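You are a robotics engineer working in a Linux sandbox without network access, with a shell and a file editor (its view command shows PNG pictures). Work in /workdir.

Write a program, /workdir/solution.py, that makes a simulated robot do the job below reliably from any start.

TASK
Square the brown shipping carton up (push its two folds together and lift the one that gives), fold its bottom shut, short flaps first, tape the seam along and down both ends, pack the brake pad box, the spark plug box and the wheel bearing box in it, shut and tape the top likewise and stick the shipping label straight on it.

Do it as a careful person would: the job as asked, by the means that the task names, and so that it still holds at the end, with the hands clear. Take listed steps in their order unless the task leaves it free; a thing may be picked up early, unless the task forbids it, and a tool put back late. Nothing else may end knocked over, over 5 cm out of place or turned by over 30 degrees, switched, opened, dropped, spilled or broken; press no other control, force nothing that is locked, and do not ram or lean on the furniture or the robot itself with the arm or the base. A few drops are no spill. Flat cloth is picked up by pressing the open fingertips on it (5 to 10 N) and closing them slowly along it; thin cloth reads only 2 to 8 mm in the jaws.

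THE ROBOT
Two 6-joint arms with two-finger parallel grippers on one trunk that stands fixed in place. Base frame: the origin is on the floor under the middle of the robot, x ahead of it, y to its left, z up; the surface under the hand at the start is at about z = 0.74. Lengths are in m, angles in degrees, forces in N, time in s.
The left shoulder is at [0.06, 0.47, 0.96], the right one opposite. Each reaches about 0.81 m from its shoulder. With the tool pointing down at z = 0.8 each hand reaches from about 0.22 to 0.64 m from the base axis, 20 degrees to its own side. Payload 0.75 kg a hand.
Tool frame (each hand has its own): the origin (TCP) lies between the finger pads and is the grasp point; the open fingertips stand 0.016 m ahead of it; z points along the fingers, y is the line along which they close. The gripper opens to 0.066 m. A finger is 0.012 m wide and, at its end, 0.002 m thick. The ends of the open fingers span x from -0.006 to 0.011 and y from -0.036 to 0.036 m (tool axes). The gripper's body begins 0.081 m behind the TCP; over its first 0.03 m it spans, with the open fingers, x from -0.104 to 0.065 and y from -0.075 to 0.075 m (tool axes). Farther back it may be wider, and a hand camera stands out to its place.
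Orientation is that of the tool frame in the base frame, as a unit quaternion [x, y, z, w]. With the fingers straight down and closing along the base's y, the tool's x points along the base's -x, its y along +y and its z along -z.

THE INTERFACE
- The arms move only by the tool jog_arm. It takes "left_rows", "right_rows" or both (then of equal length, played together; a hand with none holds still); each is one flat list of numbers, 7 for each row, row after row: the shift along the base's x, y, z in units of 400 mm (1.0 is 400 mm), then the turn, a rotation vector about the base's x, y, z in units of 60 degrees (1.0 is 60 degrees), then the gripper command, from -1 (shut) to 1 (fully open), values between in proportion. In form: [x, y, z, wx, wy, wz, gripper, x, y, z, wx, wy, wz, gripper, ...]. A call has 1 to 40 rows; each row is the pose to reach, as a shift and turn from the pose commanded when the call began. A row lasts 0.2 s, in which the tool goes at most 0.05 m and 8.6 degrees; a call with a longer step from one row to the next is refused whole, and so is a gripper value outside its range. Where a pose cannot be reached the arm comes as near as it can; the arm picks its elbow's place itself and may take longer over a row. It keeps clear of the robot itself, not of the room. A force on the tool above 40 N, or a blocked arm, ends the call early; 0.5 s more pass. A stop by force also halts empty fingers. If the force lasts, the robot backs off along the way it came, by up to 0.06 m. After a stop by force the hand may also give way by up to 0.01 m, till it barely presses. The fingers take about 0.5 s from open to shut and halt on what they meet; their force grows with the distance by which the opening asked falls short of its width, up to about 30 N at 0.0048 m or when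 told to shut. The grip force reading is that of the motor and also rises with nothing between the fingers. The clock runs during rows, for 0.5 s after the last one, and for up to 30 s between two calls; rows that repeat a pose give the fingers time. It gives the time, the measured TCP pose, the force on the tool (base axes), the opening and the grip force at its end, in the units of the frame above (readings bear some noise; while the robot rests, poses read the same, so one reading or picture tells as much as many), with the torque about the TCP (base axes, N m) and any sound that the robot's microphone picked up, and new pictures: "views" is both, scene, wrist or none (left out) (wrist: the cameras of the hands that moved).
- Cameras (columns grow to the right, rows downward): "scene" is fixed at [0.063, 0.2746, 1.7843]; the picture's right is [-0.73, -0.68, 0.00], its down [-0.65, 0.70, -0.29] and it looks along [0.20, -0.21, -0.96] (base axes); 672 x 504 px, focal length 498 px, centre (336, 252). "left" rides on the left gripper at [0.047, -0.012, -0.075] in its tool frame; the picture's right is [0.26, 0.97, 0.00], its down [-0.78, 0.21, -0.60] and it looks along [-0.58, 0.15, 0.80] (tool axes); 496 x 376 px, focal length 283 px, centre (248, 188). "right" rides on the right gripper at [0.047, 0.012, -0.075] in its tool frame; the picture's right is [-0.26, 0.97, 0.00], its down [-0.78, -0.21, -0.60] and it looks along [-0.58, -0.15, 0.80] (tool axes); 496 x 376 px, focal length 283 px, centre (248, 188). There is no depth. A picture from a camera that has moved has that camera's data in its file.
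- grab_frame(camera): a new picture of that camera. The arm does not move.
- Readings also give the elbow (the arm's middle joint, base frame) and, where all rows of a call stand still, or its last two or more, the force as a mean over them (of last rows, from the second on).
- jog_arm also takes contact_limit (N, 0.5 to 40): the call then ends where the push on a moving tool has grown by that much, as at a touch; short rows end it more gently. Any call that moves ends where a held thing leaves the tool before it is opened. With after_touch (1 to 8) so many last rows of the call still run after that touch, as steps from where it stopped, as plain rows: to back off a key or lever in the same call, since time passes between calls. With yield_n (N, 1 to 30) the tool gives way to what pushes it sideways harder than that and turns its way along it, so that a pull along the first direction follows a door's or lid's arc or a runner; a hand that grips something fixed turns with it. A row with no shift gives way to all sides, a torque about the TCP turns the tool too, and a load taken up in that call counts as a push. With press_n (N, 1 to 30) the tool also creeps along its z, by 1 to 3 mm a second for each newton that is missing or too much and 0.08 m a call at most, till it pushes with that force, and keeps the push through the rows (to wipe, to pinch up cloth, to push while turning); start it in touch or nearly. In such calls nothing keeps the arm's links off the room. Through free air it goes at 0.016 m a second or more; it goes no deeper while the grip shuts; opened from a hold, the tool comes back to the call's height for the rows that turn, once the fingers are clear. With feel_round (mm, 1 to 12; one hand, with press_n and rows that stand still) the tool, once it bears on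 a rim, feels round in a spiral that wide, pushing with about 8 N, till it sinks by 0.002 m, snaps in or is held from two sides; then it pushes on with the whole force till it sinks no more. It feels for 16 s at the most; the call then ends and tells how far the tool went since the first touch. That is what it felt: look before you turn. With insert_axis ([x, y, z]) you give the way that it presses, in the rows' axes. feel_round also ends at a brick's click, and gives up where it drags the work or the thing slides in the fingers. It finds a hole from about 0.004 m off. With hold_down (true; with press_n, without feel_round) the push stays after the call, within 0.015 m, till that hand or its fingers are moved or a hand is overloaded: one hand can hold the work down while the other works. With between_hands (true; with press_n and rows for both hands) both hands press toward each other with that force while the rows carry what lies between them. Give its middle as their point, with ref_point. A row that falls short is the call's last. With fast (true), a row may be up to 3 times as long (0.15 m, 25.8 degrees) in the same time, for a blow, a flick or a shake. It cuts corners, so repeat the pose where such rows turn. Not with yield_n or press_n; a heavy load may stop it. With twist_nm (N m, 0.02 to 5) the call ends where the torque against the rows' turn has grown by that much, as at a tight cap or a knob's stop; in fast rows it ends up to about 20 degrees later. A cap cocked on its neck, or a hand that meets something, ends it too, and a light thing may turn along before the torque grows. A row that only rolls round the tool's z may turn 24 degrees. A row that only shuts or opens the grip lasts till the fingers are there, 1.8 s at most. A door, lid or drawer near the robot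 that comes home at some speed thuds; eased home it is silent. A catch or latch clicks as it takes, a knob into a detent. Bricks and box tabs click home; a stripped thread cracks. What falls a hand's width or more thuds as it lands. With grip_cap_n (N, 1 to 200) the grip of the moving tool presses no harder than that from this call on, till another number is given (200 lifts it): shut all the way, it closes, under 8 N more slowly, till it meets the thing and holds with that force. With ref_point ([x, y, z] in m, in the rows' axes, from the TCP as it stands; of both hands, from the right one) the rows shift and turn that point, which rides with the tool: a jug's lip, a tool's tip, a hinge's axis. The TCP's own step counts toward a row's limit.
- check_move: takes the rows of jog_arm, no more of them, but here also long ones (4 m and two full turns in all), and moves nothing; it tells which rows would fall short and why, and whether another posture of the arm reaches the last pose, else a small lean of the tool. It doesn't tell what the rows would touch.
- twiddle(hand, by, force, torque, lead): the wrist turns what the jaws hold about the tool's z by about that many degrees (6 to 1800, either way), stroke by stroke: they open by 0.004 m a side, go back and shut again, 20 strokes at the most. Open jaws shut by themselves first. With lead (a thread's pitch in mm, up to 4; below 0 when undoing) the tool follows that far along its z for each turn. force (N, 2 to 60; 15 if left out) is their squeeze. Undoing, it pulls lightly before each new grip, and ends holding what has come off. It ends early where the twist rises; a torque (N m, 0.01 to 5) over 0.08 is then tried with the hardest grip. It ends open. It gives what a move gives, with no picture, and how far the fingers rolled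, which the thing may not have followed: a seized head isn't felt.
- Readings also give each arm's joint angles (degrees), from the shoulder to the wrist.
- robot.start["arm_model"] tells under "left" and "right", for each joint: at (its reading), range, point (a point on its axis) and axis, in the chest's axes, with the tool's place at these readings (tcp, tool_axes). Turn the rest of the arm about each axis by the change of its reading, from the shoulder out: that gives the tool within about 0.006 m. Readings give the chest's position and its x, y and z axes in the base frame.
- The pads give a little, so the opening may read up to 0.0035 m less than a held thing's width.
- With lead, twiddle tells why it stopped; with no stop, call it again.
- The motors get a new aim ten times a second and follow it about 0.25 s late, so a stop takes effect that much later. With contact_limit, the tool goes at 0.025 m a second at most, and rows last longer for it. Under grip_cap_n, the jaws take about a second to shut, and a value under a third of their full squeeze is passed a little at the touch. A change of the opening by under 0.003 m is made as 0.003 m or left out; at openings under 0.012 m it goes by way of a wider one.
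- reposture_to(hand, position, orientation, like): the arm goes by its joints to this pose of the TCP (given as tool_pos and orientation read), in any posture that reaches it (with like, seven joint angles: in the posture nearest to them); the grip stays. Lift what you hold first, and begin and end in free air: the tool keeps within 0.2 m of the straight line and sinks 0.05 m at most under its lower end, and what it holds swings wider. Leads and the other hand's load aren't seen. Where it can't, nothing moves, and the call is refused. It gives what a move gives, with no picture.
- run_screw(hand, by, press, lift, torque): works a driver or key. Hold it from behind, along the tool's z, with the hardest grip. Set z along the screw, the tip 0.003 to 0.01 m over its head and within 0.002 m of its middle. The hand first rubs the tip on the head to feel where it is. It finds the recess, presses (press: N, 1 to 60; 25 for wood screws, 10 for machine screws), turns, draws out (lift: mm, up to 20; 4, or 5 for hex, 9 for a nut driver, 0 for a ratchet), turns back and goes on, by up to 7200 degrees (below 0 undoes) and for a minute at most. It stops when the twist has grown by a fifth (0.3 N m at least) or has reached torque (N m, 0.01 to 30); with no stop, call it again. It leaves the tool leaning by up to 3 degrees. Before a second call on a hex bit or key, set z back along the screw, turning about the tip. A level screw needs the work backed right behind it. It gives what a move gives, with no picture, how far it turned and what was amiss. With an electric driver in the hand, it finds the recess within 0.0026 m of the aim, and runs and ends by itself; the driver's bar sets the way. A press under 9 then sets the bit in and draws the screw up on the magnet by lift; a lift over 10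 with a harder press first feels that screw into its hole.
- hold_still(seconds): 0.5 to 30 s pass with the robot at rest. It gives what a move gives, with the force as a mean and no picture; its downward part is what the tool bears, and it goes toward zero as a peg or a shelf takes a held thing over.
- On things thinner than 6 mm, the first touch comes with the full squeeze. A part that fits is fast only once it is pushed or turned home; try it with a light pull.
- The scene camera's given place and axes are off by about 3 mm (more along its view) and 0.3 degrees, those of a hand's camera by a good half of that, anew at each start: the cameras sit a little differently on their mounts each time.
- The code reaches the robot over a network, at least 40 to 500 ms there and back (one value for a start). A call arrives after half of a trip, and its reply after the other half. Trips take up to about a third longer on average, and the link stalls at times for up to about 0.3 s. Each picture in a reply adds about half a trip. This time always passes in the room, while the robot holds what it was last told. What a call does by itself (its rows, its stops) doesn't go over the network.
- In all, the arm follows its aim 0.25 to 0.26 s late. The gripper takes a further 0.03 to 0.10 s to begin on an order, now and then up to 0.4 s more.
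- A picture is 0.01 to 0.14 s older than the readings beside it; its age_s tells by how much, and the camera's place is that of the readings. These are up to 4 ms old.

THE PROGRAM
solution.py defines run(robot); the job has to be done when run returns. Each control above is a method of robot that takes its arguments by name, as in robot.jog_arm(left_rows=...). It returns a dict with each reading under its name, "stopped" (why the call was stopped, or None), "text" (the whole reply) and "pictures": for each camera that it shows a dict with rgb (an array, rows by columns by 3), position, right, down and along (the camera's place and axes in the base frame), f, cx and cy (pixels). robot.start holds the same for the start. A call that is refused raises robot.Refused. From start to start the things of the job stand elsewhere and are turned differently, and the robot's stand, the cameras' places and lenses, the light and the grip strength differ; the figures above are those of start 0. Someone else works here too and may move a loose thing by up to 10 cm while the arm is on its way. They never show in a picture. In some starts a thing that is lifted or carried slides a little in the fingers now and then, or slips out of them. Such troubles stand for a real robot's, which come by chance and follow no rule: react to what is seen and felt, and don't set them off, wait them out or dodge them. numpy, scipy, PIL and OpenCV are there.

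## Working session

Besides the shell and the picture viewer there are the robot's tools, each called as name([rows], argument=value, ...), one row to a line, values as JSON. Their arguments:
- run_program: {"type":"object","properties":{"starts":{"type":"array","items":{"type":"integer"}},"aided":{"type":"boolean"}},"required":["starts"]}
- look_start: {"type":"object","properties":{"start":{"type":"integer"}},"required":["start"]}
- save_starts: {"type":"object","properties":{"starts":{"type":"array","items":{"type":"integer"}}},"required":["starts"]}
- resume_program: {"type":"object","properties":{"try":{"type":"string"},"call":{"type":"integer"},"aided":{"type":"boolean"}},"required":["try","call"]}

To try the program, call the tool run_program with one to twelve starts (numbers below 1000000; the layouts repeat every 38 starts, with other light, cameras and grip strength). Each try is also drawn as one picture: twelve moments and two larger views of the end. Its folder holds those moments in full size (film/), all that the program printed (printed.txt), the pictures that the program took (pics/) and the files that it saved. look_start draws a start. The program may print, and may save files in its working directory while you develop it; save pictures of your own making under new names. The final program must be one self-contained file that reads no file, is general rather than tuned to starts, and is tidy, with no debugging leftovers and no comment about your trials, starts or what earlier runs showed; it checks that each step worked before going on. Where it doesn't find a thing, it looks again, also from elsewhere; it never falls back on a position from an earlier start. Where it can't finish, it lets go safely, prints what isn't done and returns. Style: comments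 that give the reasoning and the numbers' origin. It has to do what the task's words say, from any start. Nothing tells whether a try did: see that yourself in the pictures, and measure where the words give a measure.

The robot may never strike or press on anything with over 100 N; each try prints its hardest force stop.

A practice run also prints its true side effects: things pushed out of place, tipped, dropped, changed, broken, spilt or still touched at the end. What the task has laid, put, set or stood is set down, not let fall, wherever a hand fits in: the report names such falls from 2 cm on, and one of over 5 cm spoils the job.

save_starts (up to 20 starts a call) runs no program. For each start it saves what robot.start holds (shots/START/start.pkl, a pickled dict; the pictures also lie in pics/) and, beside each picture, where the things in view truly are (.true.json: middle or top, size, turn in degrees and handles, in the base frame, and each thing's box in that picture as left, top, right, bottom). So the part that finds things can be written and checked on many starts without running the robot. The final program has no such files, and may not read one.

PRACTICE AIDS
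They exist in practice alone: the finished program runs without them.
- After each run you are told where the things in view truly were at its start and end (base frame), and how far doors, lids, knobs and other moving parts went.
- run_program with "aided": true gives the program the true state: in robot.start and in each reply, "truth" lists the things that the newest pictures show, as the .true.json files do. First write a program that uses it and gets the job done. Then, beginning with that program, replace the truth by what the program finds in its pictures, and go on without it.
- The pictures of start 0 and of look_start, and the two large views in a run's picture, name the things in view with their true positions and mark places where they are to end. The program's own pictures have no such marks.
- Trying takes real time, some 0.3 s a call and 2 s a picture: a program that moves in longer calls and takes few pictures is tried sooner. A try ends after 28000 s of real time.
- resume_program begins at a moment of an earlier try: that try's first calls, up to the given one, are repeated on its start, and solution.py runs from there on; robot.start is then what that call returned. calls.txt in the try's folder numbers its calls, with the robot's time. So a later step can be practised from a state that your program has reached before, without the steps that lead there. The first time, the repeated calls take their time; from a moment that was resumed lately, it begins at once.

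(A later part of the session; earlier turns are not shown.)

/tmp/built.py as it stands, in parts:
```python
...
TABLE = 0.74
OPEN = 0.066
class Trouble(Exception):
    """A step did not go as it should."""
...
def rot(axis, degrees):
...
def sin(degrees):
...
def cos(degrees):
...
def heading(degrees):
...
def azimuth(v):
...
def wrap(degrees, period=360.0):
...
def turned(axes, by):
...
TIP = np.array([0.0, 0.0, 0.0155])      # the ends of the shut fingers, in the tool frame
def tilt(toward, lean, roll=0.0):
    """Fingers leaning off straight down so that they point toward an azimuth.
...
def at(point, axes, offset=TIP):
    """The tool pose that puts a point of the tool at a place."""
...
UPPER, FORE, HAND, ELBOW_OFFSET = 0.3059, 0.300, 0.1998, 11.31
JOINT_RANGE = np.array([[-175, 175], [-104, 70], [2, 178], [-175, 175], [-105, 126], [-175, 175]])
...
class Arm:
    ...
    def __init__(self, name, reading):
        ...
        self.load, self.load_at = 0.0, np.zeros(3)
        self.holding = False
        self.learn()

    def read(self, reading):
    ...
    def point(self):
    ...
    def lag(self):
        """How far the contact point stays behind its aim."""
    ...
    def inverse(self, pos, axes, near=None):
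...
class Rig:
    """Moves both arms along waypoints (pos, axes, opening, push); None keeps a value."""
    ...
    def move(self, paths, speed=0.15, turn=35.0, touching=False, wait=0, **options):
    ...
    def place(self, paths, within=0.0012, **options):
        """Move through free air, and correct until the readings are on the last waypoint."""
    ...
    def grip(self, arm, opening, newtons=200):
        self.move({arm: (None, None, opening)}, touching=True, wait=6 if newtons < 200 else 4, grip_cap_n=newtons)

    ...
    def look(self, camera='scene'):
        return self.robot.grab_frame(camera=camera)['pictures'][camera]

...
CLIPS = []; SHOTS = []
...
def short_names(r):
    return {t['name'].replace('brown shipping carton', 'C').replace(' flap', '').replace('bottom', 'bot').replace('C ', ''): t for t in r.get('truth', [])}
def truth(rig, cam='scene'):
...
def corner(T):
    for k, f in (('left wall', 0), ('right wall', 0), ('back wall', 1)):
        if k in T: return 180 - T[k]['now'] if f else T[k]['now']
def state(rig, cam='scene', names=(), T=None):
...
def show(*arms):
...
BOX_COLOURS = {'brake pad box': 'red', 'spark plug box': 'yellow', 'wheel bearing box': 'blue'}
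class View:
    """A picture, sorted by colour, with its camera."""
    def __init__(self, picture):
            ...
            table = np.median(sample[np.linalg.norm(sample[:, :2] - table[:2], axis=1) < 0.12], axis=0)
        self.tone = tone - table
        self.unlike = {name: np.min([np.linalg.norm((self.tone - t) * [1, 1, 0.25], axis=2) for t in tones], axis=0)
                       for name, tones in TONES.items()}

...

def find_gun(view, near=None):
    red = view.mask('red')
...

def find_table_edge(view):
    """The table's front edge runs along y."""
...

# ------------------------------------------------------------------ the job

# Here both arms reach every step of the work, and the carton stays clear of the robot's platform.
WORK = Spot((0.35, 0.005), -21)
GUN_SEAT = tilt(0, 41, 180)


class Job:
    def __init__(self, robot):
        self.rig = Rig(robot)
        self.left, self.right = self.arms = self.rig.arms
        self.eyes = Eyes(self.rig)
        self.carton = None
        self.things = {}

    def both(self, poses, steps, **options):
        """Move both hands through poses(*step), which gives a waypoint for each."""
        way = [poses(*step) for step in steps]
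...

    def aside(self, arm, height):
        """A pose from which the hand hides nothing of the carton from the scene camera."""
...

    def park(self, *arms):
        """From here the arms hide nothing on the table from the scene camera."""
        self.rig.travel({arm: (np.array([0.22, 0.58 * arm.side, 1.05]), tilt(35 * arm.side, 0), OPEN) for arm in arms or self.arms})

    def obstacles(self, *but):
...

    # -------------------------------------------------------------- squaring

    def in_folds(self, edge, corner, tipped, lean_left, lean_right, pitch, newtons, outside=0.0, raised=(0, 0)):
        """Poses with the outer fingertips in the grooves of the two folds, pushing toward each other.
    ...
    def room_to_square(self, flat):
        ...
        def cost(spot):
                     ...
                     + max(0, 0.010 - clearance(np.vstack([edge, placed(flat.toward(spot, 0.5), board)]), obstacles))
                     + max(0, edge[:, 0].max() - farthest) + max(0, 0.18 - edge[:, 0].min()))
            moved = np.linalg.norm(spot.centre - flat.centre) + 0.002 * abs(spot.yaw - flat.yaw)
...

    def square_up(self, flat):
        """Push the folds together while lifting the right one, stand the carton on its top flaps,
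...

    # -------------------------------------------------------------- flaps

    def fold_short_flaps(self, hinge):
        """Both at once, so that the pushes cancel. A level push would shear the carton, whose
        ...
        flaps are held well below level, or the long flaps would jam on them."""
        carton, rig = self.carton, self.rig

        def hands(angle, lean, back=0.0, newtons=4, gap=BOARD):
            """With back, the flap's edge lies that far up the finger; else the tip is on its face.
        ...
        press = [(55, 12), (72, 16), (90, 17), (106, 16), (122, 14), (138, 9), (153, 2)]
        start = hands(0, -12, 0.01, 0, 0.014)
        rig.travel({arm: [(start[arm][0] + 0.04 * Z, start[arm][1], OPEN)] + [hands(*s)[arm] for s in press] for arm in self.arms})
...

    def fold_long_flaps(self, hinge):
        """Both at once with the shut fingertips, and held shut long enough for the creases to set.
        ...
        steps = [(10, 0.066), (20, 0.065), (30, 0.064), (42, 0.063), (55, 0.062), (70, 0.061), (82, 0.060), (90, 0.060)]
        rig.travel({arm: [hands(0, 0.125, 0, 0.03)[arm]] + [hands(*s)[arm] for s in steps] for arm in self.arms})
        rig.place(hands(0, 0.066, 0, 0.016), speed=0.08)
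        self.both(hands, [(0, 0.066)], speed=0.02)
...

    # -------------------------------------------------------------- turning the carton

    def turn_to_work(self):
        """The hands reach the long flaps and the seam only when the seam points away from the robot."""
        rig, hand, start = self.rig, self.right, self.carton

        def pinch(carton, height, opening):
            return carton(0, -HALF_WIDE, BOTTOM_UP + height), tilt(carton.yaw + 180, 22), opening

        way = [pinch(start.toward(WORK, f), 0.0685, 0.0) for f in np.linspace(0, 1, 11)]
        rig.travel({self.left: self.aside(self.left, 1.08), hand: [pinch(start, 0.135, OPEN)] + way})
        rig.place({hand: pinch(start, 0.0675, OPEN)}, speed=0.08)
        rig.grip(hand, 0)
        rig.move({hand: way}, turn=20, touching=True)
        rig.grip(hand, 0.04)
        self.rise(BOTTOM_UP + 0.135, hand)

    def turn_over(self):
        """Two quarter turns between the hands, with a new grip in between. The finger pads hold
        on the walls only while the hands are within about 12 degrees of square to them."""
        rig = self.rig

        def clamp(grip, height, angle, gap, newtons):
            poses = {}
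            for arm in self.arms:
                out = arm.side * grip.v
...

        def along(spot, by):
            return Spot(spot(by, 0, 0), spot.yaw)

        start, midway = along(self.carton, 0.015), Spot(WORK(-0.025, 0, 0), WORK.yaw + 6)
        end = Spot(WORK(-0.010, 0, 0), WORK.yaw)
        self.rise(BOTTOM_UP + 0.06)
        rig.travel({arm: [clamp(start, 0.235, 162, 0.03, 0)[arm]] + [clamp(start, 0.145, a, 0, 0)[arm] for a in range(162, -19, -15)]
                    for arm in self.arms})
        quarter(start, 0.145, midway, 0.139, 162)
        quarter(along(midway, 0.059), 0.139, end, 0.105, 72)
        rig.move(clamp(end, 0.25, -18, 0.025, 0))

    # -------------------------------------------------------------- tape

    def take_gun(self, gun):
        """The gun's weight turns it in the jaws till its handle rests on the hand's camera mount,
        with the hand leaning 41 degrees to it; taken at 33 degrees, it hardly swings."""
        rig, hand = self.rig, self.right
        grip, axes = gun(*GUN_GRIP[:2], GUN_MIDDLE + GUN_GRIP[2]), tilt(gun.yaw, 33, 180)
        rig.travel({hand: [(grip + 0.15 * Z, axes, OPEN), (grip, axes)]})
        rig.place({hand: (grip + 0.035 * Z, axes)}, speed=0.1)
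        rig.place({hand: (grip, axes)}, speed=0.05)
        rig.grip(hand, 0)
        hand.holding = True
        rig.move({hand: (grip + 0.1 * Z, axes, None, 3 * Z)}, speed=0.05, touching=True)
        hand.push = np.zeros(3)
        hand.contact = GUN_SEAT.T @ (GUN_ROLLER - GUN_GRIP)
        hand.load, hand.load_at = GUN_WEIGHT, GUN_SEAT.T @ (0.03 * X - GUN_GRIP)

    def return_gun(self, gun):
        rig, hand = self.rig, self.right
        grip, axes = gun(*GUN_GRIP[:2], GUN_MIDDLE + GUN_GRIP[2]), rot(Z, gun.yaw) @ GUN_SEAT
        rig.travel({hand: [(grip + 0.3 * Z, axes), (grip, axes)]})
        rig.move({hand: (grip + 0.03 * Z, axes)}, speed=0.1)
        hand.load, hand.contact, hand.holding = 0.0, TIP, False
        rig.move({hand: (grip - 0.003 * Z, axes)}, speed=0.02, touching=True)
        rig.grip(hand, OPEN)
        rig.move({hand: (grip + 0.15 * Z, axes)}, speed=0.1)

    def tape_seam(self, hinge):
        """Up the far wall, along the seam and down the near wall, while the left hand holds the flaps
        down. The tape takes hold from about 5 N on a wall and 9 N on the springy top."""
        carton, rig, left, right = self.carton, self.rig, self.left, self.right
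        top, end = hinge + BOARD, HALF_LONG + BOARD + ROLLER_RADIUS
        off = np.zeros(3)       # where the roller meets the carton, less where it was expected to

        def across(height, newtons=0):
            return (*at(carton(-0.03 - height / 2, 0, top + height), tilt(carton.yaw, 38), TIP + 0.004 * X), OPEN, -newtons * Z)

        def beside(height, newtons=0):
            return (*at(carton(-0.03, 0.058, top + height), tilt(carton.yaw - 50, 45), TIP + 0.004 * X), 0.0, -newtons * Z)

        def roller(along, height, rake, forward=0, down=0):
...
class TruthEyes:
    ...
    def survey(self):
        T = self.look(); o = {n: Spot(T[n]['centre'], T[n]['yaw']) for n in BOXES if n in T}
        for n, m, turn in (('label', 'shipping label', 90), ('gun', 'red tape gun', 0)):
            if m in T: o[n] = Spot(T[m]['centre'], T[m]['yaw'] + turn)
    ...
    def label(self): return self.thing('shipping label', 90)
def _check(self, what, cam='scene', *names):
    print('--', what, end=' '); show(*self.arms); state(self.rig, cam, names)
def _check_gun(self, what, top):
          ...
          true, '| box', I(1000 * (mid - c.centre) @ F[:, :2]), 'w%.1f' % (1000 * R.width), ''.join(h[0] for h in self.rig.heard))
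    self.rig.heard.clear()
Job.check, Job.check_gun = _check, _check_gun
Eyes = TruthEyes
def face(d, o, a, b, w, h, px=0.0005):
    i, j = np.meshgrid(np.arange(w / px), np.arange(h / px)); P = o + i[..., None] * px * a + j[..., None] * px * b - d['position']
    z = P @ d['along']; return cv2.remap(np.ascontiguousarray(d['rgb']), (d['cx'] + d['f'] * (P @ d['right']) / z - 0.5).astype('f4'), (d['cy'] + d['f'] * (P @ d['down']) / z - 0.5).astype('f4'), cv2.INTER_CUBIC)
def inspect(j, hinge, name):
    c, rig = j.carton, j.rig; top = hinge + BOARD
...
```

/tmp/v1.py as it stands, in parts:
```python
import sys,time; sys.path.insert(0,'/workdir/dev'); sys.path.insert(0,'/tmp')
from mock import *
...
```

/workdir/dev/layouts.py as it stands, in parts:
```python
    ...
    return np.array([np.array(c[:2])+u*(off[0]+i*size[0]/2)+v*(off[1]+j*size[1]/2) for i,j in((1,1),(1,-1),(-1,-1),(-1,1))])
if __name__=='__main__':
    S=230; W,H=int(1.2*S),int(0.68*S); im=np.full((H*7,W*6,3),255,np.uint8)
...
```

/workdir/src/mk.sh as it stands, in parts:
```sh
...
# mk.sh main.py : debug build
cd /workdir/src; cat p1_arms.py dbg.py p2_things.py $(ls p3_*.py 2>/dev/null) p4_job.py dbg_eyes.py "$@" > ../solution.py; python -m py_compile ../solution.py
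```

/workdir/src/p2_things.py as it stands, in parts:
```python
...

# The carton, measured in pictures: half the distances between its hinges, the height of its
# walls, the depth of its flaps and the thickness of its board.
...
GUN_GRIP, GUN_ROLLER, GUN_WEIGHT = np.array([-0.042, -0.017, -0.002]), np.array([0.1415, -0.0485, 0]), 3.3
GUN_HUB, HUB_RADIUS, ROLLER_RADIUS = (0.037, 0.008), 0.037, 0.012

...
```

```bash
cd /workdir
cp src/p4_job.py dev/p4_old.py
python - <<'E'
s=open('/workdir/src/p4_job.py').read()
def cut(a,b):
    i=s.index(a); return s[i:s.index(b,i)]
both=cut('    def both(','    def aside(')
park=cut('    def park(','    # -------------------------------------------------------------- squaring')
squaring=cut('    def in_folds(','    # -------------------------------------------------------------- flaps')
flaps=cut('    def fold_short_flaps(','    # -------------------------------------------------------------- turning')
flip=cut('    def turn_over(','    # -------------------------------------------------------------- tape')
new='''

# ------------------------------------------------------------------ the job

GUN_SEAT = tilt(0, 41, 180)
OPEN_FLAPS, SHORT_SHUT, RESTING, SHUT = (0, 0), (94, 0), (94, 53), (94, 90)     # the short and long flaps' angles


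class Job:
    def __init__(self, robot):
        self.rig = Rig(robot)
        self.left, self.right = self.arms = self.rig.arms
        self.things = {}        # where the loose things were last seen
        self.carton = self.corner = self.work = self.edge = self.gun_home = None
        self.hinge = BOTTOM_UP

'''+both+park+'''    # -------------------------------------------------------------- looking

    def scene(self):
        """A picture of the table with the arms out of the way."""
        self.park()
        return View(self.rig.look())

    def survey(self):
        view = self.scene()
        self.edge = find_table_edge(view)
        # Here both arms reach every step of the work, and the carton does not tip over the table's edge.
        self.work = Spot((max(0.35, self.edge + 0.095), 0.005), -21)
        for name in ('gun', 'label', *BOXES):
            spot, share = find_thing(view, name, self.things.get('gun'))
            self.report(name, spot, share)  # DEBUG
            if share > 0.3:
                self.things[name] = spot
        return view

    def locate(self, name):
        """Where a loose thing is now. What the scene camera can't see is sought with the hands' cameras."""
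        def views():
            yield self.scene()
            for x, y in ((0.3, 0.3), (0.4, 0.42), (0.42, 0.22), (0.3, -0.3), (0.42, -0.3)):
                arm = self.left if y > 0 else self.right
                self.park(*(a for a in self.arms if a is not arm))
                self.rig.travel({arm: (np.array([x, y, 1.05]), tilt(0, -10), OPEN)})
                yield View(self.rig.look(arm.name))

        for view in views():
            spot, share = find_thing(view, name, self.things.get('gun'))
            self.report(name, spot, share)  # DEBUG
            if share > 0.45:
                self.things[name] = spot
                return spot
        raise Trouble(f'the {name} is not to be seen')

    def look_closely(self, arm, colours, bodies, point):
        """Find a thing, given as its bodies where it is thought to be, with the camera of the hand that
        is about to take it. That cancels the errors of the scene camera and of the arm's readings.
        Gives what to add to a point of the thing, and to its yaw, to get the hand's aim."""
        def shifted(*figures):
            turn = turned(np.eye(3), figures[3:])
            return [point + figures[:3] + (body - point) @ turn.T for body in bodies]

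        view = View(self.rig.look(arm.name))
        mask, spread = view.mask(*colours), (0.02, 0.02, 0.008, 3, 3, 6)
        figures, share = view.fit(mask, shifted, np.zeros(6), spread, 0.025)
        print('close', np.round(figures[:3] * 1000), np.round(figures[3:], 1), round(share, 2))  # DEBUG
        self.keep(view, shifted(*figures))  # DEBUG
        if share < 0.45 or np.linalg.norm(figures[:3]) > 0.035:
            raise Trouble('it is not where it was seen')
        return arm.pos + (point + figures[:3] - arm.pos) @ turned(np.eye(3), figures[3:]) - point, figures[5]

    def find_carton(self, flaps, near=None, view=None):
        spot, corner, share = find_standing(view or self.scene(), near or self.carton, self.hinge, flaps)
        self.report('carton', spot, share, corner)  # DEBUG
        if share < 0.55:
            raise Trouble('the carton does not stand as it should')
        self.carton, self.corner = spot, corner
        return spot

    # -------------------------------------------------------------- squaring

    def square(self):
        view = self.survey()
        for _ in range(3):
            flat, share = find_flat(view)
            self.report('flat', flat, share)  # DEBUG
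            if share < 0.5:
                raise Trouble('the flat carton is not to be seen')
            goal = self.room_to_square(flat)
            if np.linalg.norm(goal.centre - flat.centre) < 0.001 and abs(goal.yaw - flat.yaw) < 0.1:
                break
            print('goal', goal)  # DEBUG
            self.slide_flat(flat, goal)
            view = self.survey()
        self.stand_up(find_flat(view)[0])
        self.find_carton(OPEN_FLAPS, Spot((0.39, 0), -110))

'''+squaring.replace('def square_up(','def stand_up(').replace("max(0, 0.18 - edge[:, 0].min())","max(0, self.edge - 0.02 - edge[:, 0].min())")+'''    # -------------------------------------------------------------- flaps

'''+flaps.replace("def fold_short_flaps(self, hinge)","def fold_short_flaps(self)").replace("def fold_long_flaps(self, hinge)","def fold_long_flaps(self)").replace('''        carton, rig = self.carton, self.rig

        def hands(angle, lean''','''        carton, rig, hinge = self.find_carton(OPEN_FLAPS), self.rig, self.hinge

        def hands(angle, lean''').replace('''        carton, rig = self.carton, self.rig
        extra''','''        carton, rig, hinge = self.find_carton(SHORT_SHUT), self.rig, self.hinge
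        extra''').replace("hands(0, -12, 0.01, 0, 0.014)","hands(0, -12, 0.01, 0, 0.02)").replace("hands(0, 0.066, 0, 0.016)","hands(0, 0.066, 0, 0.024)").replace("hands(0, 0.125, 0, 0.03)","hands(0, 0.125, 0, 0.035)")+'''    # -------------------------------------------------------------- turning the carton

    def bring_to_work(self):
        """Pinch a long flap and move the carton by it. The hands reach the long flaps and the seam
        only when the seam points away from the robot."""
        rig, hand = self.rig, self.right

        def pinch(carton, height, opening):
            return carton(0, -HALF_WIDE, self.hinge + height), tilt(carton.yaw + 180, 22), opening

        for _ in range(3):
            start = self.find_carton(OPEN_FLAPS)
            if np.linalg.norm(start.centre - self.work.centre) < 0.016 and abs(start.yaw - self.work.yaw) < 5:
                return
            way = [pinch(start.toward(self.work, f), 0.0685, 0.0) for f in np.linspace(0, 1, 11)]
            rig.travel({hand: [pinch(start, 0.135, OPEN)] + way})
            rig.place({hand: pinch(start, 0.0675, OPEN)}, speed=0.08)
            rig.grip(hand, 0)
            rig.move({hand: way}, turn=20, speed=0.05, touching=True)
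            rig.grip(hand, 0.04)
            self.rise(self.hinge + 0.135, hand)
            self.carton = self.work
        self.find_carton(OPEN_FLAPS)

'''+flip.replace("        rig = self.rig\n","        carton, rig, work = self.find_carton(SHUT), self.rig, self.work\n").replace('''        def along(spot, by):
            return Spot(spot(by, 0, 0), spot.yaw)

''','').replace("along(self.carton, 0.015), Spot(WORK(-0.025, 0, 0), WORK.yaw + 6)","carton.moved(0.015), work.moved(-0.025, 0, 6)").replace("Spot(WORK(-0.010, 0, 0), WORK.yaw)","work.moved(-0.020, 0, 3)").replace("along(midway, 0.059)","midway.moved(0.059)").replace("        self.rise(BOTTOM_UP + 0.06)\n","").replace("rig.move(clamp(end, 0.25, -18, 0.025, 0))\n","rig.move(clamp(end, 0.25, -18, 0.025, 0))\n        self.hinge = UPRIGHT\n        self.find_carton(OPEN_FLAPS, work)\n")+'''    # -------------------------------------------------------------- tape

    def take_gun(self):
        """The gun's weight turns it in the jaws till its handle rests on the hand's body, with the
        hand leaning 41 degrees to it; taken at 33 degrees, it hardly swings."""
        rig, hand, gun = self.rig, self.right, self.locate('gun')
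        grip, axes = gun(*GUN_GRIP[:2], GUN_MIDDLE + GUN_GRIP[2]), tilt(gun.yaw, 33, 180)
        rig.travel({hand: [(grip + 0.2 * Z, axes, OPEN), (grip, axes)]})
        rig.place({hand: (grip + 0.06 * Z, axes)}, speed=0.1)
        shift, turn = self.look_closely(hand, ['red'], gun_bodies(*gun.centre[:2], gun.yaw), grip)
        grip, axes = grip + shift, rot(Z, turn) @ axes
        rig.place({hand: (grip + 0.035 * Z, axes)}, speed=0.1)
        rig.place({hand: (grip, axes)}, speed=0.05)
        rig.grip(hand, 0)
        if abs(hand.width - 0.022) > 0.004:
            raise Trouble('the hand missed the handle')
        self.gun_home = grip, rot(Z, gun.yaw + turn) @ GUN_SEAT
        hand.holding = 'gun'
        rig.move({hand: (grip + 0.1 * Z, axes, None, 3 * Z)}, speed=0.05, touching=True)
        hand.push = np.zeros(3)
        hand.contact = GUN_SEAT.T @ (GUN_ROLLER - GUN_GRIP)
        hand.load, hand.load_at = GUN_WEIGHT, GUN_SEAT.T @ (0.03 * X - GUN_GRIP)

    def return_gun(self):
        rig, hand, (grip, axes) = self.rig, self.right, self.gun_home
        rig.travel({hand: [(grip + 0.3 * Z, axes), (grip, axes)]})
        rig.place({hand: (grip + 0.03 * Z, axes)}, speed=0.1)
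        hand.load, hand.contact, hand.holding = 0.0, TIP, None
        rig.move({hand: (grip - 0.003 * Z, axes)}, speed=0.02, touching=True)
        rig.grip(hand, OPEN)
        rig.move({hand: (grip + 0.15 * Z, axes)}, speed=0.1)

    def tape_seam(self):
        """Up the far wall, along the seam and down the near wall, while the left hand holds the flaps
        down. The tape takes hold from about 5 N on a wall and 9 N on the springy top. It is heard
        to rip off the roll every 20 mm, and to snap when it is cut."""
        carton, rig, left, right = self.find_carton(RESTING), self.rig, self.left, self.right
        top, end = self.hinge + BOARD, HALF_LONG + BOARD + ROLLER_RADIUS
        off = np.zeros(3)       # what to add to the roller's place to get the arm's aim

        def across(height, newtons=0):
            return (*at(carton(-0.03 - height / 2, 0, top + height), tilt(carton.yaw, 38), TIP + 0.004 * X), OPEN, -newtons * Z)

        def beside(height, newtons=0):
            return (*at(carton(-0.03, 0.058, top + height), tilt(carton.yaw - 50, 45), TIP + 0.004 * X), 0.0, -newtons * Z)

        def roller(along, height, rake, forward=0, down=0):
            """Rake: how far the handle leans ahead of the roller, from upright."""
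            axes = np.c_[-Z, carton.u, -carton.v] @ rot(Z, rake) @ GUN_SEAT
            return (*at(carton(along, 0, top + height) + off, axes, right.contact), None, forward * carton.u - down * Z)

        def roll(*steps, speed=0.03, wait=0):
            rig.heard.clear()
            rig.move({right: [roller(*s) for s in steps]}, speed=speed, turn=15, touching=True, wait=wait)
            self.check_gun(steps[-1], top)  # DEBUG
            return rig.heard

        def feel(direction):
            off[:] -= direction * (right.lag() @ direction)

        self.take_gun()
        rig.move({right: (np.r_[right.aim[0][:2], top + 0.17],)}, speed=0.1)
        rig.travel({right: [roller(end + 0.02, 0.085, 3), roller(0, 0, 20), roller(-end, -0.07, 56)]})
        rig.place({right: roller(0.06, 0.085, 0)})
        self.check_gun('hover', top)  # DEBUG
        off -= find_roller(View(rig.look()), carton.moved(0.06), top + 0.085)
        print('off', np.round(1000 * off @ carton.u), np.round(1000 * off @ carton.v))  # DEBUG
        rig.move({right: roller(end + 0.05, 0.085, 0)})
        rig.travel({left: across(0.12)})
        rig.place({left: across(0.055)}, speed=0.1)
        rig.move({left: [across(0.035, 1), across(0, 12), across(0, 18)]}, speed=0.03, touching=True)
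        rig.place({right: roller(end + 0.035, -0.056, 0)})
        # The gun must never move back, or it tears the tape off; so take up the joints' slack first.
        roll((end + 0.025, -0.048, 0))
        for newtons in (3, 4.5, 6, 7.5, 9):
            if 'rip' in roll((end, -0.046, 0, -newtons), speed=0.02, wait=2):
                break
        else:
            raise Trouble('the tape does not take hold')
        newtons = max(newtons + 1, 6)
        roll((end, -0.008, 0, -newtons))
        on_wall = right.point() @ carton.u
        for height in np.arange(0.002, 0.04, 0.007):       # till the roller runs on to the top
            roll((end, height, 0, -newtons))
            if right.point() @ carton.u < on_wall - 0.012:
                break
        roll((end - 0.012, height + 0.002, 3, -3), (end - 0.022, 0.010, 5, -3, 8), (0.085, 0.008, 8, -3, 9))
        feel(Z)
        roll((0.055, 0.008, 10, -3, 10))
        rig.move({left: [across(0), across(0.045)]}, speed=0.05)
        rig.move({left: [beside(0.045), beside(0.002)]}, speed=0.06)
        rig.move({left: beside(0, 16)}, touching=True)
        roll((-0.04, 0.008, 30, -1, 10))
        feel(Z)
        roll((-0.07, 0.008, 38, -1, 10), (-0.095, 0.008, 48, -1, 10))
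        on_top = right.point()[2]
        for along in np.arange(-0.103, -0.18, -0.008):     # till it runs off the top
            roll((along, 0.008, 50, -1, 9))
            if right.point()[2] < on_top - 0.012:
                break
        feel(carton.u)
        roll((along, -0.018, 55, 1, 1))
        roll((along, -0.018, 56, 8, 1))
        # Brought upright, the gun sets its blade on the tape, 25 mm behind the roller.
        for height, rake in ((-0.035, 56), (-0.05, 56), (-0.06, 56), (-0.07, 56), (-0.07, 48), (-0.07, 40), (-0.07, 30)):
            if 'snap' in roll((along, height, rake, 8, 1)):
                break
        roll((along, height, rake), (along - 0.03, height, 35))
        rig.move({right: roller(along - 0.03, 0.04, 30)}, speed=0.06)
        rig.move({left: [beside(0), beside(0.08)]}, speed=0.06)
        rig.move({right: roller(-end, 0.08, 20)})
        self.park(left)
        self.return_gun()
        self.check_tape()

    def check_tape(self):
        view = self.scene()
        carton = self.find_carton(SHUT, view=view)
        self.show_tape(view)  # DEBUG
        strip = view.plan(view.mask('tape'), carton, np.arange(-0.11, 0.11, 0.004), np.arange(-0.008, 0.009, 0.004), self.hinge + BOARD)
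        print('strip', strip.mean())  # DEBUG
        if np.mean(strip > 0.5) < 0.9:
            raise Trouble('the tape does not cover the seam')

    # -------------------------------------------------------------- packing

    def grasp_for(self, name, box):
        """The hand, the yaw and the shift along the box with which most room is left round the hand."""
        length, width, _ = BOXES[name]
        arm = self.left if box.centre[1] > 0 else self.right
        obstacles = self.obstacles(name) + [PLATFORM, Block(self.carton, 2 * HALF_LONG + 0.01, 2 * HALF_WIDE + 0.01, UPRIGHT + FLAP)]
        choices = []
        for turn in range(0, 360, 90 if length == width else 180):
            for shift in (0, -0.012, 0.012):
                spot = box.moved(0, 0, turn).moved(shift)
                poses = [(spot(0, 0, TABLE + height), tilt(spot.yaw, 0), min(width + 0.016, OPEN)) for height in (0.024, 0.05, 0.08, 0.14)]
                room = clearance(np.vstack([hand_points(*pose) for pose in poses]), obstacles)
                twist = abs(wrap(spot.yaw - azimuth(box.centre - arm.shoulder)))
                choices.append((min(room, 0.012) - 0.2 * abs(shift) - twist * 1e-5 - (twist > 160), room, spot, shift))
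        return (arm, *max(choices, key=lambda c: c[0])[1:])

    def slide_box(self, name, box):
        """Draw a box that stands too near something out into the open, with the fingertips on its top."""
        rig, arm = self.rig, self.grasp_for(name, box)[0]
        length, width, height = BOXES[name]
        obstacles = self.obstacles(name) + [PLATFORM, Block(self.carton, 2 * HALF_LONG + 0.01, 2 * HALF_WIDE + 0.01, UPRIGHT + FLAP)]

        def on_top(spot, above=0.0, newtons=0):
            return (*at(spot(0, 0, TABLE + height + above), tilt(spot.yaw, 0)), 0.0, -newtons * Z)

        def room(spot):
            return min(clearance(hand_points(*on_top(spot)), obstacles), 0.015) - 1e-5 * abs(wrap(spot.yaw - azimuth(box.centre - arm.shoulder)))

        def merit(shift):
            path = np.vstack([cuboid(Spot(box.centre + f * shift, box.yaw), length, width, TABLE + 0.01, TABLE + 0.02) for f in (0.3, 0.6, 1)])
            return (min(self.grasp_for(name, Spot(box.centre + shift, box.yaw))[1], 0.02) + min(clearance(path, obstacles), 0.005)
                    + min(path[:, 0].min() - self.edge, 0) - 0.05 * np.linalg.norm(shift))

        press = max((box.moved(along, 0, turn) for along in (0, -0.2 * length, 0.2 * length) for turn in range(0, 360, 45)), key=room)
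        shift = max((distance * heading(a) for distance in (0.025, 0.05) for a in range(0, 360, 30)), key=merit)
        goal = Spot(press.centre + shift, press.yaw)
        print('slide box', box, press, np.round(shift, 3), room(press), merit(shift))  # DEBUG
        rig.travel({arm: on_top(press, 0.2)})
        rig.place({arm: on_top(press, 0.02)})
        rig.move({arm: [on_top(press), on_top(press, 0, 4), on_top(goal, 0, 4), on_top(goal), on_top(goal, 0.02)]}, speed=0.03, touching=True)
        self.rise(1.0, arm)

    def pack(self, name, side, floor):
        """The hand's rail (0.15 m) only just fits across the carton (0.17 m). Leaning the hand
        sideways puts the box down beside the middle, so that there is room for two rows."""
        rig, (length, width, height) = self.rig, BOXES[name]
        carton = self.find_carton(OPEN_FLAPS)
        for slides_left in (2, 1, 0):
            box = self.locate(name)
            arm, room, spot, along = self.grasp_for(name, box)
            print('grasp', arm.name, round(room, 3), spot, along)  # DEBUG
            if room > 0.004 or not slides_left:
                break
            self.slide_box(name, box)
        grip, axes, opening = spot(0, 0, TABLE + 0.024), tilt(spot.yaw, 0), min(width + 0.016, OPEN)
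        rig.travel({arm: [(grip + 0.22 * Z, axes, OPEN), (grip, axes)]})
        rig.place({arm: (grip + 0.075 * Z, axes)})
        shift, turn = self.look_closely(arm, [BOX_COLOURS[name], 'white'], [cuboid(box, length, width, TABLE, TABLE + height)], grip)
        grip, axes = grip + shift, rot(Z, turn) @ axes
        rig.place({arm: (grip + 0.035 * Z, axes, opening)}, speed=0.08)
        rig.place({arm: (grip, axes)}, speed=0.05)
        rig.grip(arm, 0, 12)
        print(name, arm.width)  # DEBUG
        if abs(arm.width - width) > 0.005:
            raise Trouble('the hand missed the box')
        arm.holding = name
        rig.move({arm: (grip + 0.22 * Z, axes)})
        axes = rot(carton.u, side * 20) @ tilt(carton.yaw, 0)
        low = floor + 0.024 * cos(20) + width / 2 * sin(20)

        def inside(across, height):
            return carton(along - 0.003, side * across, height), axes

        rig.travel({arm: [inside(0.022, 0.985), inside(0.032, low)]})
        rig.place({arm: inside(0.022, 0.97)})
        for step in ((0.022, 0.9), (0.032, 0.86), (0.032, low - 0.005)):
            rig.move({arm: inside(*step)}, speed=0.05, touching=True)
            show(arm)  # DEBUG
        self.check('down', arm.name, name)  # DEBUG
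        arm.holding = None
        rig.grip(arm, OPEN)
        rig.move({arm: [inside(0.024, low + 0.025), inside(0.028, 0.86), inside(0.022, 0.9), inside(0.022, 0.985)]}, speed=0.08)
        self.check('packed', arm.name, 'box')  # DEBUG
        del self.things[name]

    # -------------------------------------------------------------- the label

    def stick_label(self):
        """Pinch the end that stands out over the feeder, lay the other end on a long flap, and hold
        it there with the right hand while the left one comes off the glue. Then wipe it down."""
        rig, left, right, top, shelf = self.rig, self.left, self.right, UPRIGHT + BOARD, TABLE + FEEDER[2]
        carton, label = self.find_carton(SHUT), self.locate('label')
        shift, turn = np.zeros(3), 0.0

        def hold(spot, along, height, opening=None):
            """The hand comes from 45 degrees aside, where its rail passes the carton's edge."""
            return (*at(spot(along, 0, height) + shift, tilt(spot.yaw + turn, 65, 90) @ rot(Y, 45)), opening)

        rig.travel({left: [hold(label, -0.1, shelf + 0.2, OPEN), hold(label, -0.046, shelf)]})
        rig.place({left: hold(label, -0.1, shelf + 0.025)}, speed=0.1)
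        shift, turn = self.look_closely(left, ['white'], [cuboid(label, *LABEL, shelf, shelf)], label(-0.046, 0, shelf))
        rig.place({left: hold(label, -0.085, shelf, 0.03)}, speed=0.08)
        rig.place({left: hold(label, -0.046, shelf)}, speed=0.04)
        rig.grip(left, 0)
        rig.move({left: [hold(label, -0.04, shelf + 0.03), hold(label, -0.02, shelf + 0.08), hold(label, -0.02, shelf + 0.15)]},
                 speed=0.05, touching=True)
        self.check('lifted', 'scene', 'label')  # DEBUG
        goal = carton.moved(0, 0.043)
        rig.travel({left: hold(goal, -0.017, top + 0.12)})
        rig.place({left: hold(goal, -0.017, top + 0.095)})
        self.check('hover', 'scene', 'ship')  # DEBUG
        # The label hangs at 45 degrees; its far end stays put while the hand sinks round it.
        rig.move({left: [hold(goal, -0.017, top + 0.07), hold(goal, -0.03, top + 0.052), hold(goal, -0.034, top + 0.046)]},
                 speed=0.03, touching=True)

        def dab(across, height, newtons=0):
            return (*at(goal(0.04, across, top + height), tilt(carton.yaw + 120, 20)), 0.0, -newtons * Z)

        def wipe(along, opening, height=0.0, newtons=0):
            return (*at(goal(along, 0, top + height), tilt(carton.yaw, 35), TIP + 0.004 * X), opening, -newtons * Z)

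        rig.travel({right: dab(0, 0.09)})
        rig.move({right: [dab(0, 0.012), dab(0, 0, 4)]}, speed=0.04, touching=True)
        self.check('dab', 'scene', 'ship')  # DEBUG
        rig.grip(left, 0.014)
        rig.move({left: [hold(goal, -0.075, top + 0.048), hold(goal, -0.10, top + 0.09)]}, speed=0.03, touching=True)
        rig.move({right: [dab(0, 0), dab(0, 0.025), dab(-0.1, 0.025), dab(-0.1, 0.008), dab(-0.1, 0, 10)]}, speed=0.05, touching=True)
        rig.travel({left: wipe(0.03, 0.016, 0.07)})
        for opening in (0.016, 0.05):
            rig.move({left: [wipe(0.03, opening, 0.03)]})
            rig.move({left: [wipe(0.045, opening, 0.01), wipe(0.045, opening, 0, 3), wipe(-0.055, opening, 0, 3), wipe(-0.055, opening),
                             wipe(-0.055, opening, 0.03)]}, speed=0.04, touching=True)
            self.check('wiped', 'scene', 'ship')  # DEBUG
        rig.move({right: [dab(-0.1, 0), dab(-0.1, 0.03)]}, speed=0.05)
        self.rise(top + 0.12)
        self.park()
        self.check('end', 'scene', 'ship')  # DEBUG

    def steps(self):
        return [('square the carton up', self.square),
                ('turn it', self.bring_to_work),
                ("fold the bottom's short flaps", self.fold_short_flaps),
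                ("fold the bottom's long flaps", self.fold_long_flaps),
                ('tape the bottom', self.tape_seam),
                ('turn the carton over', self.turn_over),
                ('set it straight', self.bring_to_work),
                ('pack the brake pad box', lambda: self.pack('brake pad box', -1, FLOOR)),
                ('pack the spark plug box', lambda: self.pack('spark plug box', 1, FLOOR)),
                ('pack the wheel bearing box', lambda: self.pack('wheel bearing box', 1, FLOOR + BOXES['spark plug box'][2])),
                ("fold the top's short flaps", self.fold_short_flaps),
                ("fold the top's long flaps", self.fold_long_flaps),
                ('tape the top', self.tape_seam),
                ('stick the label on', self.stick_label)]
'''
new=new.replace('''        self.rig.travel({arm: (np.array([0.22, 0.58 * arm.side, 1.05]), tilt(35 * arm.side, 0), OPEN) for arm in arms or self.arms})
''','''        poses = {arm: (np.array([0.22, 0.58 * arm.side, 1.06]), tilt(35 * arm.side, 0), OPEN) for arm in arms or self.arms}
        away = {arm: pose for arm, pose in poses.items() if np.linalg.norm(arm.pos - pose[0]) > 0.03}
        if away:
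            self.rig.travel(away)
''')
open('/workdir/src/p4_job.py','w').write(new)

s=open('/workdir/src/p3_eyes.py').read()
s=s.replace('''def find_gun(view, near=None):''','''def find_standing(view, near, hinge, flaps):
    """The standing carton, the angle between its walls, and how much of its outline fits."""
    card, best = view.mask('card', 'tape'), (None, None, -1)

    def bodies(x, y, yaw, corner, long):
        return carton_bodies(Spot((x, y), yaw), corner, hinge, flaps[0], long)

    for along, across, turn in [(0, 0, 0), (0, 0, -20), (0, 0, 20), (0.05, 0, 0), (-0.05, 0, 0), (0, 0.05, 0), (0, -0.05, 0), (0, 0, -45), (0, 0, 45), (0, 0, 90)]:
        start = near.moved(along, across, turn)
        (x, y, yaw, corner, _), share = view.fit(card, bodies, (*start.centre[:2], start.yaw, 90, flaps[1]), (0.04, 0.04, 15, 6, 3), 0.04)
        best = max(best, (Spot((x, y), yaw), corner, share), key=lambda b: b[2])
        if best[2] > 0.8:
            break
    view.fitted = carton_bodies(best[0], best[1], hinge, *flaps)  # DEBUG
    return best


def find_roller(view, spot, height):
    """How far the tape round the gun's roller lies from where it should hang."""
    def bodies(along, across):
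        return [cuboid(spot.moved(along, across), 2 * ROLLER_RADIUS, TAPE_WIDTH, height - 0.008, height + 0.008)]

    tape = view.mask('tape')
    (along, across), share = max((view.fit(tape, bodies, (0, v), (0.012, 0.02), 0.015) for v in (0, -0.02, 0.02)), key=lambda f: f[1])
    print('roller', round(along, 4), round(across, 4), round(share, 2))  # DEBUG
    keep(view, bodies(along, across))  # DEBUG
    if share < 0.35:
        raise Trouble("the gun's roller is not where it should be")
    return along * spot.u + across * spot.v


def find_gun(view, near=None):''')
s=s.replace('''def find_table_edge(view):''','''def find_thing(view, name, gun=None):
    return find_gun(view) if name == 'gun' else find_label(view) if name == 'label' else find_box(view, name)


def find_table_edge(view):''')
open('/workdir/src/p3_eyes.py','w').write(s)
s=open('/workdir/src/p2_things.py').read()
s=s.replace("GUN_HUB, HUB_RADIUS, ROLLER_RADIUS = (0.037, 0.008), 0.037, 0.012","GUN_HUB, HUB_RADIUS, ROLLER_RADIUS, TAPE_WIDTH = (0.037, 0.008), 0.037, 0.012, 0.048")
open('/workdir/src/p2_things.py','w').write(s)
s=open('/workdir/src/p1_arms.py').read()
s=s.replace("self.holding = False","self.holding = None")
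open('/workdir/src/p1_arms.py','w').write(s)

s=open('/workdir/src/dbg_eyes.py').read()
s=s[s.index('def _check(self'):]
s=s.replace("Eyes = TruthEyes\n","").replace("    self.rig.heard.clear()\n","")
s=s[:s.index('def inspect(')]
s+='''KEPT = [0]
def keep(view, bodies):
    im = cv2.resize(view.rgb[..., ::-1], None, fx=2, fy=2, interpolation=cv2.INTER_CUBIC); P = np.vstack(bodies); a, b, t, n = view.outline(bodies)
    for p in view.pixels(P[a] + t * (P[b] - P[a])): cv2.circle(im, (int(2 * p[0] + 1), int(2 * p[1] + 1)), 1, (255, 255, 0), -1)
    if im.shape[1] > 1000:
        c = np.clip(np.int32(2 * view.pixels(P.mean(0))), [248, 188], [im.shape[1] - 248, im.shape[0] - 188]); im = im[c[1] - 188:c[1] + 188, c[0] - 248:c[0] + 248]
    else: im = cv2.resize(im, None, fx=0.5, fy=0.5, interpolation=cv2.INTER_AREA)
    KEPT[0] += 1; cv2.imwrite('fit%02d.jpg' % KEPT[0], im)
def _report(self, name, spot, share, corner_=None):
    T = short_names(self.rig.last); t = None; more = ''
    if name == 'carton':
        yaw = next((T[k]['yaw'] for k in ('C', 'inside') if k in T), None)
        for p, q in (('left wall', 'right wall'), ('C', 'back wall')):
            if p in T and q in T and yaw is not None: t = Spot((np.array(T[p]['centre']) + T[q]['centre']) / 2, yaw); break
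        more = 'corner %.1f true %s' % (corner_, corner(T)) + ' ' + str({k: round(v['now']) for k, v in sorted(T.items()) if k.endswith(('top', 'bot')) and abs(v['now']) > 2})
    elif name != 'flat':
        k = {'gun': 'red tape gun', 'label': 'shipping label'}.get(name, name)
        if k in T: t = Spot(T[k]['centre'], T[k]['yaw'] + 90 * (name == 'label'))
    print('SEE', name[:6], spot, '%.2f' % share, '' if t is None else 'err %.0f %.0f %.0f' % (*(1000 * (spot.centre - t.centre)[:2]), wrap(spot.yaw - t.yaw, 90)), more)
def _show_tape(self, view):
    c, top = self.carton, self.hinge + BOARD; KEPT[0] += 1
    cv2.imwrite('fit%02d.jpg' % KEPT[0], face(self.rig.last['pictures']['scene'], c(-0.2, 0.15, top), c.u, -c.v, 0.3968, 0.3008, 0.0008)[..., ::-1])
Job.report, Job.show_tape, Job.keep = _report, _show_tape, staticmethod(keep)
def do(job, first=0, last=99):
    for what, step in job.steps()[first:last]:
        print('=====', what, job.rig.time); job.rig.calls(); step()
'''
open('/workdir/src/dbg_eyes.py','w').write(s)
s=open('/workdir/src/p3_eyes.py').read()
s=s.replace("        self.tone = tone - table\n","        self.tone = tone - table\n        self.rgb = np.asarray(picture['rgb'])  # DEBUG\n")
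open('/workdir/src/p3_eyes.py','w').write(s)
s=open('/workdir/src/p1_arms.py').read()
s=s.replace("        return self.robot.grab_frame(camera=camera)['pictures'][camera]","        reading = self.robot.grab_frame(camera=camera)\n        self.last = reading  # DEBUG\n        return reading['pictures'][camera]")
open('/workdir/src/p1_arms.py','w').write(s)
s=open('/workdir/src/dbg_eyes.py').read()
s=s.replace(" job.rig.calls();","")
open('/workdir/src/dbg_eyes.py','w').write(s)
s=open('/workdir/src/p4_job.py').read()
s=s.replace('''        spot, corner, share = find_standing(view or self.scene(), near or self.carton, self.hinge, flaps)
''','''        view = view or self.scene()
        spot, corner, share = find_standing(view, near or self.carton, self.hinge, flaps)
        keep(view, view.fitted)  # DEBUG
''')
open('/workdir/src/p4_job.py','w').write(s)
E
cat > dev/mock.py <<'E'
"""offline kinematic check: load the debug build with an ideal rig and ideal eyes"""
import sys, pickle, numpy as np, types, os, subprocess
sys.path.insert(0,'/workdir/dev')
src=''.join(open('/workdir/src/'+f).read() for f in ['p1_arms.py','dbg.py','p2_things.py','p3_eyes.py','p4_job.py','dbg_eyes.py'])
open('/tmp/built.py','w').write(src); sys.path.insert(0,'/tmp')
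import built as S
from built import *
from layouts import things
def pic(s,cam='scene'):
    d=pickle.load(open(f'/workdir/shots/{s}/start.pkl','rb'))['pictures'][cam]; return {k:np.array(v) if k!='f' else v for k,v in d.items()}
def load(p):
    import json; d=json.load(open(p.replace('.png','.json'))); d={k:np.array(v) if isinstance(v,list) else v for k,v in d.items()}; d['rgb']=cv2.imread(p)[...,::-1].copy(); return d
def flat_of(T):
    for k,d in (('',0.085),(' back wall',-0.085),(' left wall',0.12),(' right wall',-0.12)):
        n='brown shipping carton'+k
        if n in T:
            yaw=next(T[m]['yaw'] for m in ('brown shipping carton','brown shipping carton inside') if m in T)
            return Spot(T[n]['centre'],yaw).moved(d)
def known(T):
    o={n:Spot(T[n]['centre'],T[n]['yaw']) for n in BOXES}; o['label']=Spot(T['shipping label']['centre'],T['shipping label']['yaw']+90)
    if 'red tape gun' in T: o['gun']=Spot(T['red tape gun']['centre'],T['red tape gun']['yaw'])
    return o
GUNS={3:(447,-349,-5),9:(507,-256,6),10:(384,-381,11),11:(520,-352,25),13:(472,-318,-5),15:(385,-331,10),16:(479,-383,-1),20:(470,-500,30),25:(604,-359,-14),32:(410,-352,0),35:(486,-377,21)}
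EDGES={**{s:0.25 for s in (2,7,8,12,16,22,25,29,30,31,33,34,35,37)},19:0.3}
class FakeRobot:
    def __init__(s,n): s.start=pickle.load(open(f'/workdir/shots/{n}/start.pkl','rb'))
LOG=[]
def play(self,wanted,options):
    n=len(next(iter(wanted.values())))
    for i in range(n):
        for a,st in wanted.items():
            pos,axes,a.grip,a.push,a.slack,a.aim=st[i]; a.command=(pos,axes); a.pos,a.axes=a.aim; a.joints=a.inverse(a.pos,a.axes,a.joints); a.width=a.grip
            if a.grip==0 and 'grip_cap_n' in options: a.width=self.next_width
        LOG.append((self.stage,[(a.pos,a.axes,a.joints.copy(),a.grip,a.load,a.command) for a in self.arms],self.free,self.job.state()))
    self.time+=0.2*n+0.8; CLIPS.clear(); self.heard+=['rip']
def mock(n,edge=None):
    S.print=lambda *a,**k:None
    S.Rig.play=play; S.Rig.stage=''; S.Rig.free=False; S.Rig.wait=lambda s,t:setattr(s,'time',s.time+t); S.Rig.look=lambda *a:None; S.View=lambda *a:None
    if not hasattr(S.Rig,'travel0'):
        S.Rig.travel0=S.Rig.travel
        def travel(s,g): s.free=True; s.travel0(g); s.free=False
        S.Rig.travel=travel
    S.Job.check=S.Job.check_gun=S.Job.report=S.Job.check_tape=lambda *a:None; S.show=S.keep=lambda *a:None
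    T=things(n); K=known(T); flat=[flat_of(T)]
    if 'gun' not in K: g=GUNS[n]; K['gun']=Spot(np.array(g[:2])/1000,g[2])
    S.find_table_edge=lambda v:edge or EDGES.get(n,0.2); S.find_flat=lambda v:(flat[0],1); S.find_roller=lambda *a:np.zeros(3)
    j=S.Job(FakeRobot(n)); j.rig.job=j; j.flaps=None; j.notes=[]
    def thing(v,name,*a): j.rig.next_width=BOXES[name][1] if name in BOXES else 0.022*(name=='gun'); return K[name],1
    S.find_thing=thing
    def fc(flaps,near=None,view=None): j.park(); j.flaps=flaps; j.carton=near or j.carton; j.corner=90; return j.carton
    j.find_carton=fc; j.look_closely=lambda *a:(np.zeros(3),0.0)
    j.state=lambda:(dict(j.things),j.carton,j.hinge,j.flaps)
    sf=j.slide_flat
    def slide(a,b): sf(a,b); flat[0]=b; j.notes.append('slide')
    j.slide_flat=slide; sb=j.slide_box
    def slide_box(name,box):
        k=len(LOG); sb(name,box); arm=0 if box.centre[1]>0 else 1; P=np.array([l[1][arm][0] for l in LOG[k:]]); low=P[P[:,2]<P[:,2].min()+0.002]
        K[name]=Spot(box.centre+low[-1]-low[0],box.yaw); j.notes.append('box '+name[:3]+str(np.round((low[-1]-low[0])[:2]*1000)))
    j.slide_box=slide_box
    LOG.clear(); return j
sh=[np.array([0.06,0.47,0.96]),np.array([0.06,-0.47,0.96])]
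def stats():
    out={}
    for st in dict.fromkeys(l[0] for l in LOG):
        L=[l for l in LOG if l[0]==st]; rows=[l[1] for l in L]; o=out[st]={}
        for k in (0,1):
            q=np.array([r[k][2] for r in rows]); room=np.minimum(q-JOINT_RANGE[:,0],JOINT_RANGE[:,1]-q); i,jj=np.unravel_index(room.argmin(),room.shape)
            w=np.array([r[k][0]-HAND*r[k][1][:,2] for r in rows]); d=np.linalg.norm(w-sh[k],axis=1)
            C=np.array([r[k][5][0]+hand_shape(r[k][3])@r[k][5][1].T for r in rows]); plat=np.hypot(np.maximum(C[...,0]-0.16,0),np.maximum(C[...,2]-0.83,0)).min(1)
            H=np.array([r[k][0]+hand_shape(r[k][3])@r[k][1].T for r in rows]); near=(1,'',0); box=(1,0)
            for i2,(l,h) in enumerate(zip(L,H)):
                th,c,hinge,flaps=l[3]
                if h[:,2].min()<0.85:
                    for n,sp in th.items():
                        if not((n=='gun' and 'tape' in st) or n in st): near=min(near,(clearance(h,blocks(n,sp)),n[:5],i2))
                if l[2] and c is not None and flaps is not None: box=min(box,(Block(c,0.25,0.18,hinge+FLAP*cos(min(flaps))+0.004).distance(h),i2))
            o['LR'[k]]=dict(room=(room.min(),jj,i),reach=(d.max(),d.argmax()),plat=(plat.min(),plat.argmin()),near=near,box=box,table=(H[...,2].min()-TABLE,0))
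        hh=[np.linalg.norm((r[0][0]+hand_shape(r[0][3])@r[0][1].T)[:,None]-(r[1][0]+hand_shape(r[1][3])@r[1][1].T)[None],axis=2).min() for r in rows[::2]]
        o['hands']=(min(hh),2*int(np.argmin(hh))); o['n']=len(rows)
    return out
def problems():
    out=[]
    for st,o in stats().items():
        for k in 'LR':
            a=o[k]; p=[]
            if a['room'][0]<3: p.append('room %.0f j%d@%d'%a['room'])
            if a['reach'][0]>0.598: p.append('reach %.3f@%d'%a['reach'])
            if a['plat'][0]<0.03: p.append('plat %.3f@%d'%a['plat'])
            if a['near'][0]<0.006: p.append('near %.3f %s@%d'%a['near'])
            if a['box'][0]<0.012: p.append('carton %.3f@%d'%a['box'])
            if p: out.append('%s/%d %s %s'%(st[:2]+st[-12:],o['n'],k,', '.join(p)))
        if o['hands'][0]<0.015: out.append('%s hands %.3f@%d'%(st[:2],*o['hands']))
    return out
if __name__=='__main__':
    for n in map(int,sys.argv[1:]):
        j=mock(n)
        for i,(what,step) in enumerate(j.steps()): j.rig.stage='%02d %s'%(i,what); step()
        print(n,round(j.rig.time),j.notes,*problems(),sep=' | ',flush=True)
E
time python dev/mock.py 14 19 0
```

```text
14 | 846 | [] | 02 short flaps/100 R reach 0.623@99 | 03s long flaps/114 R reach 0.606@0, carton 0.010@0 | 04e the bottom/544 R reach 0.631@153 | 08ark plug box/160 L reach 0.613@159 | 09 bearing box/144 L reach 0.605@0 | 13the label on/338 L carton -0.001@131 | 13the label on/338 R carton -0.003@221 | 13 hands 0.008@240
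19 | 867 | ['slide'] | 00he carton up/315 L near 0.002 spark@154 | 00he carton up/315 R near 0.002 wheel@152 | 0101 turn it/122 R reach 0.599@76 | 02 short flaps/100 R reach 0.652@99, carton -0.001@34 | 03s long flaps/116 R reach 0.606@0, carton -0.010@1 | 04e the bottom/546 R reach 0.663@158 | 05 carton over/236 R room 1 j5@93 | 08ark plug box/149 L room 2 j1@141, reach 0.634@148 | 09 bearing box/143 L reach 0.606@0 | 10 short flaps/133 R reach 0.619@132 | 11s long flaps/118 R reach 0.606@0 | 12tape the top/546 R reach 0.619@156 | 13the label on/337 L carton -0.001@129 | 13the label on/337 R reach 0.606@167, carton -0.003@222 | 13 hands 0.008@240
0 | 872 | ['slide'] | 00he carton up/339 R reach 0.601@0 | 02 short flaps/100 R reach 0.623@99 | 03s long flaps/114 R reach 0.606@0, carton 0.010@0 | 04e the bottom/542 R reach 0.631@153 | 08ark plug box/154 L reach 0.622@153, plat 0.004@59 | 09 bearing box/151 L reach 0.606@0 | 09 bearing box/151 R plat 0.019@71 | 13the label on/336 L carton -0.001@129 | 13the label on/336 R carton -0.003@219 | 13 hands 0.008@238
real	0m34.474s
user	0m34.085s
sys	0m0.119s
```

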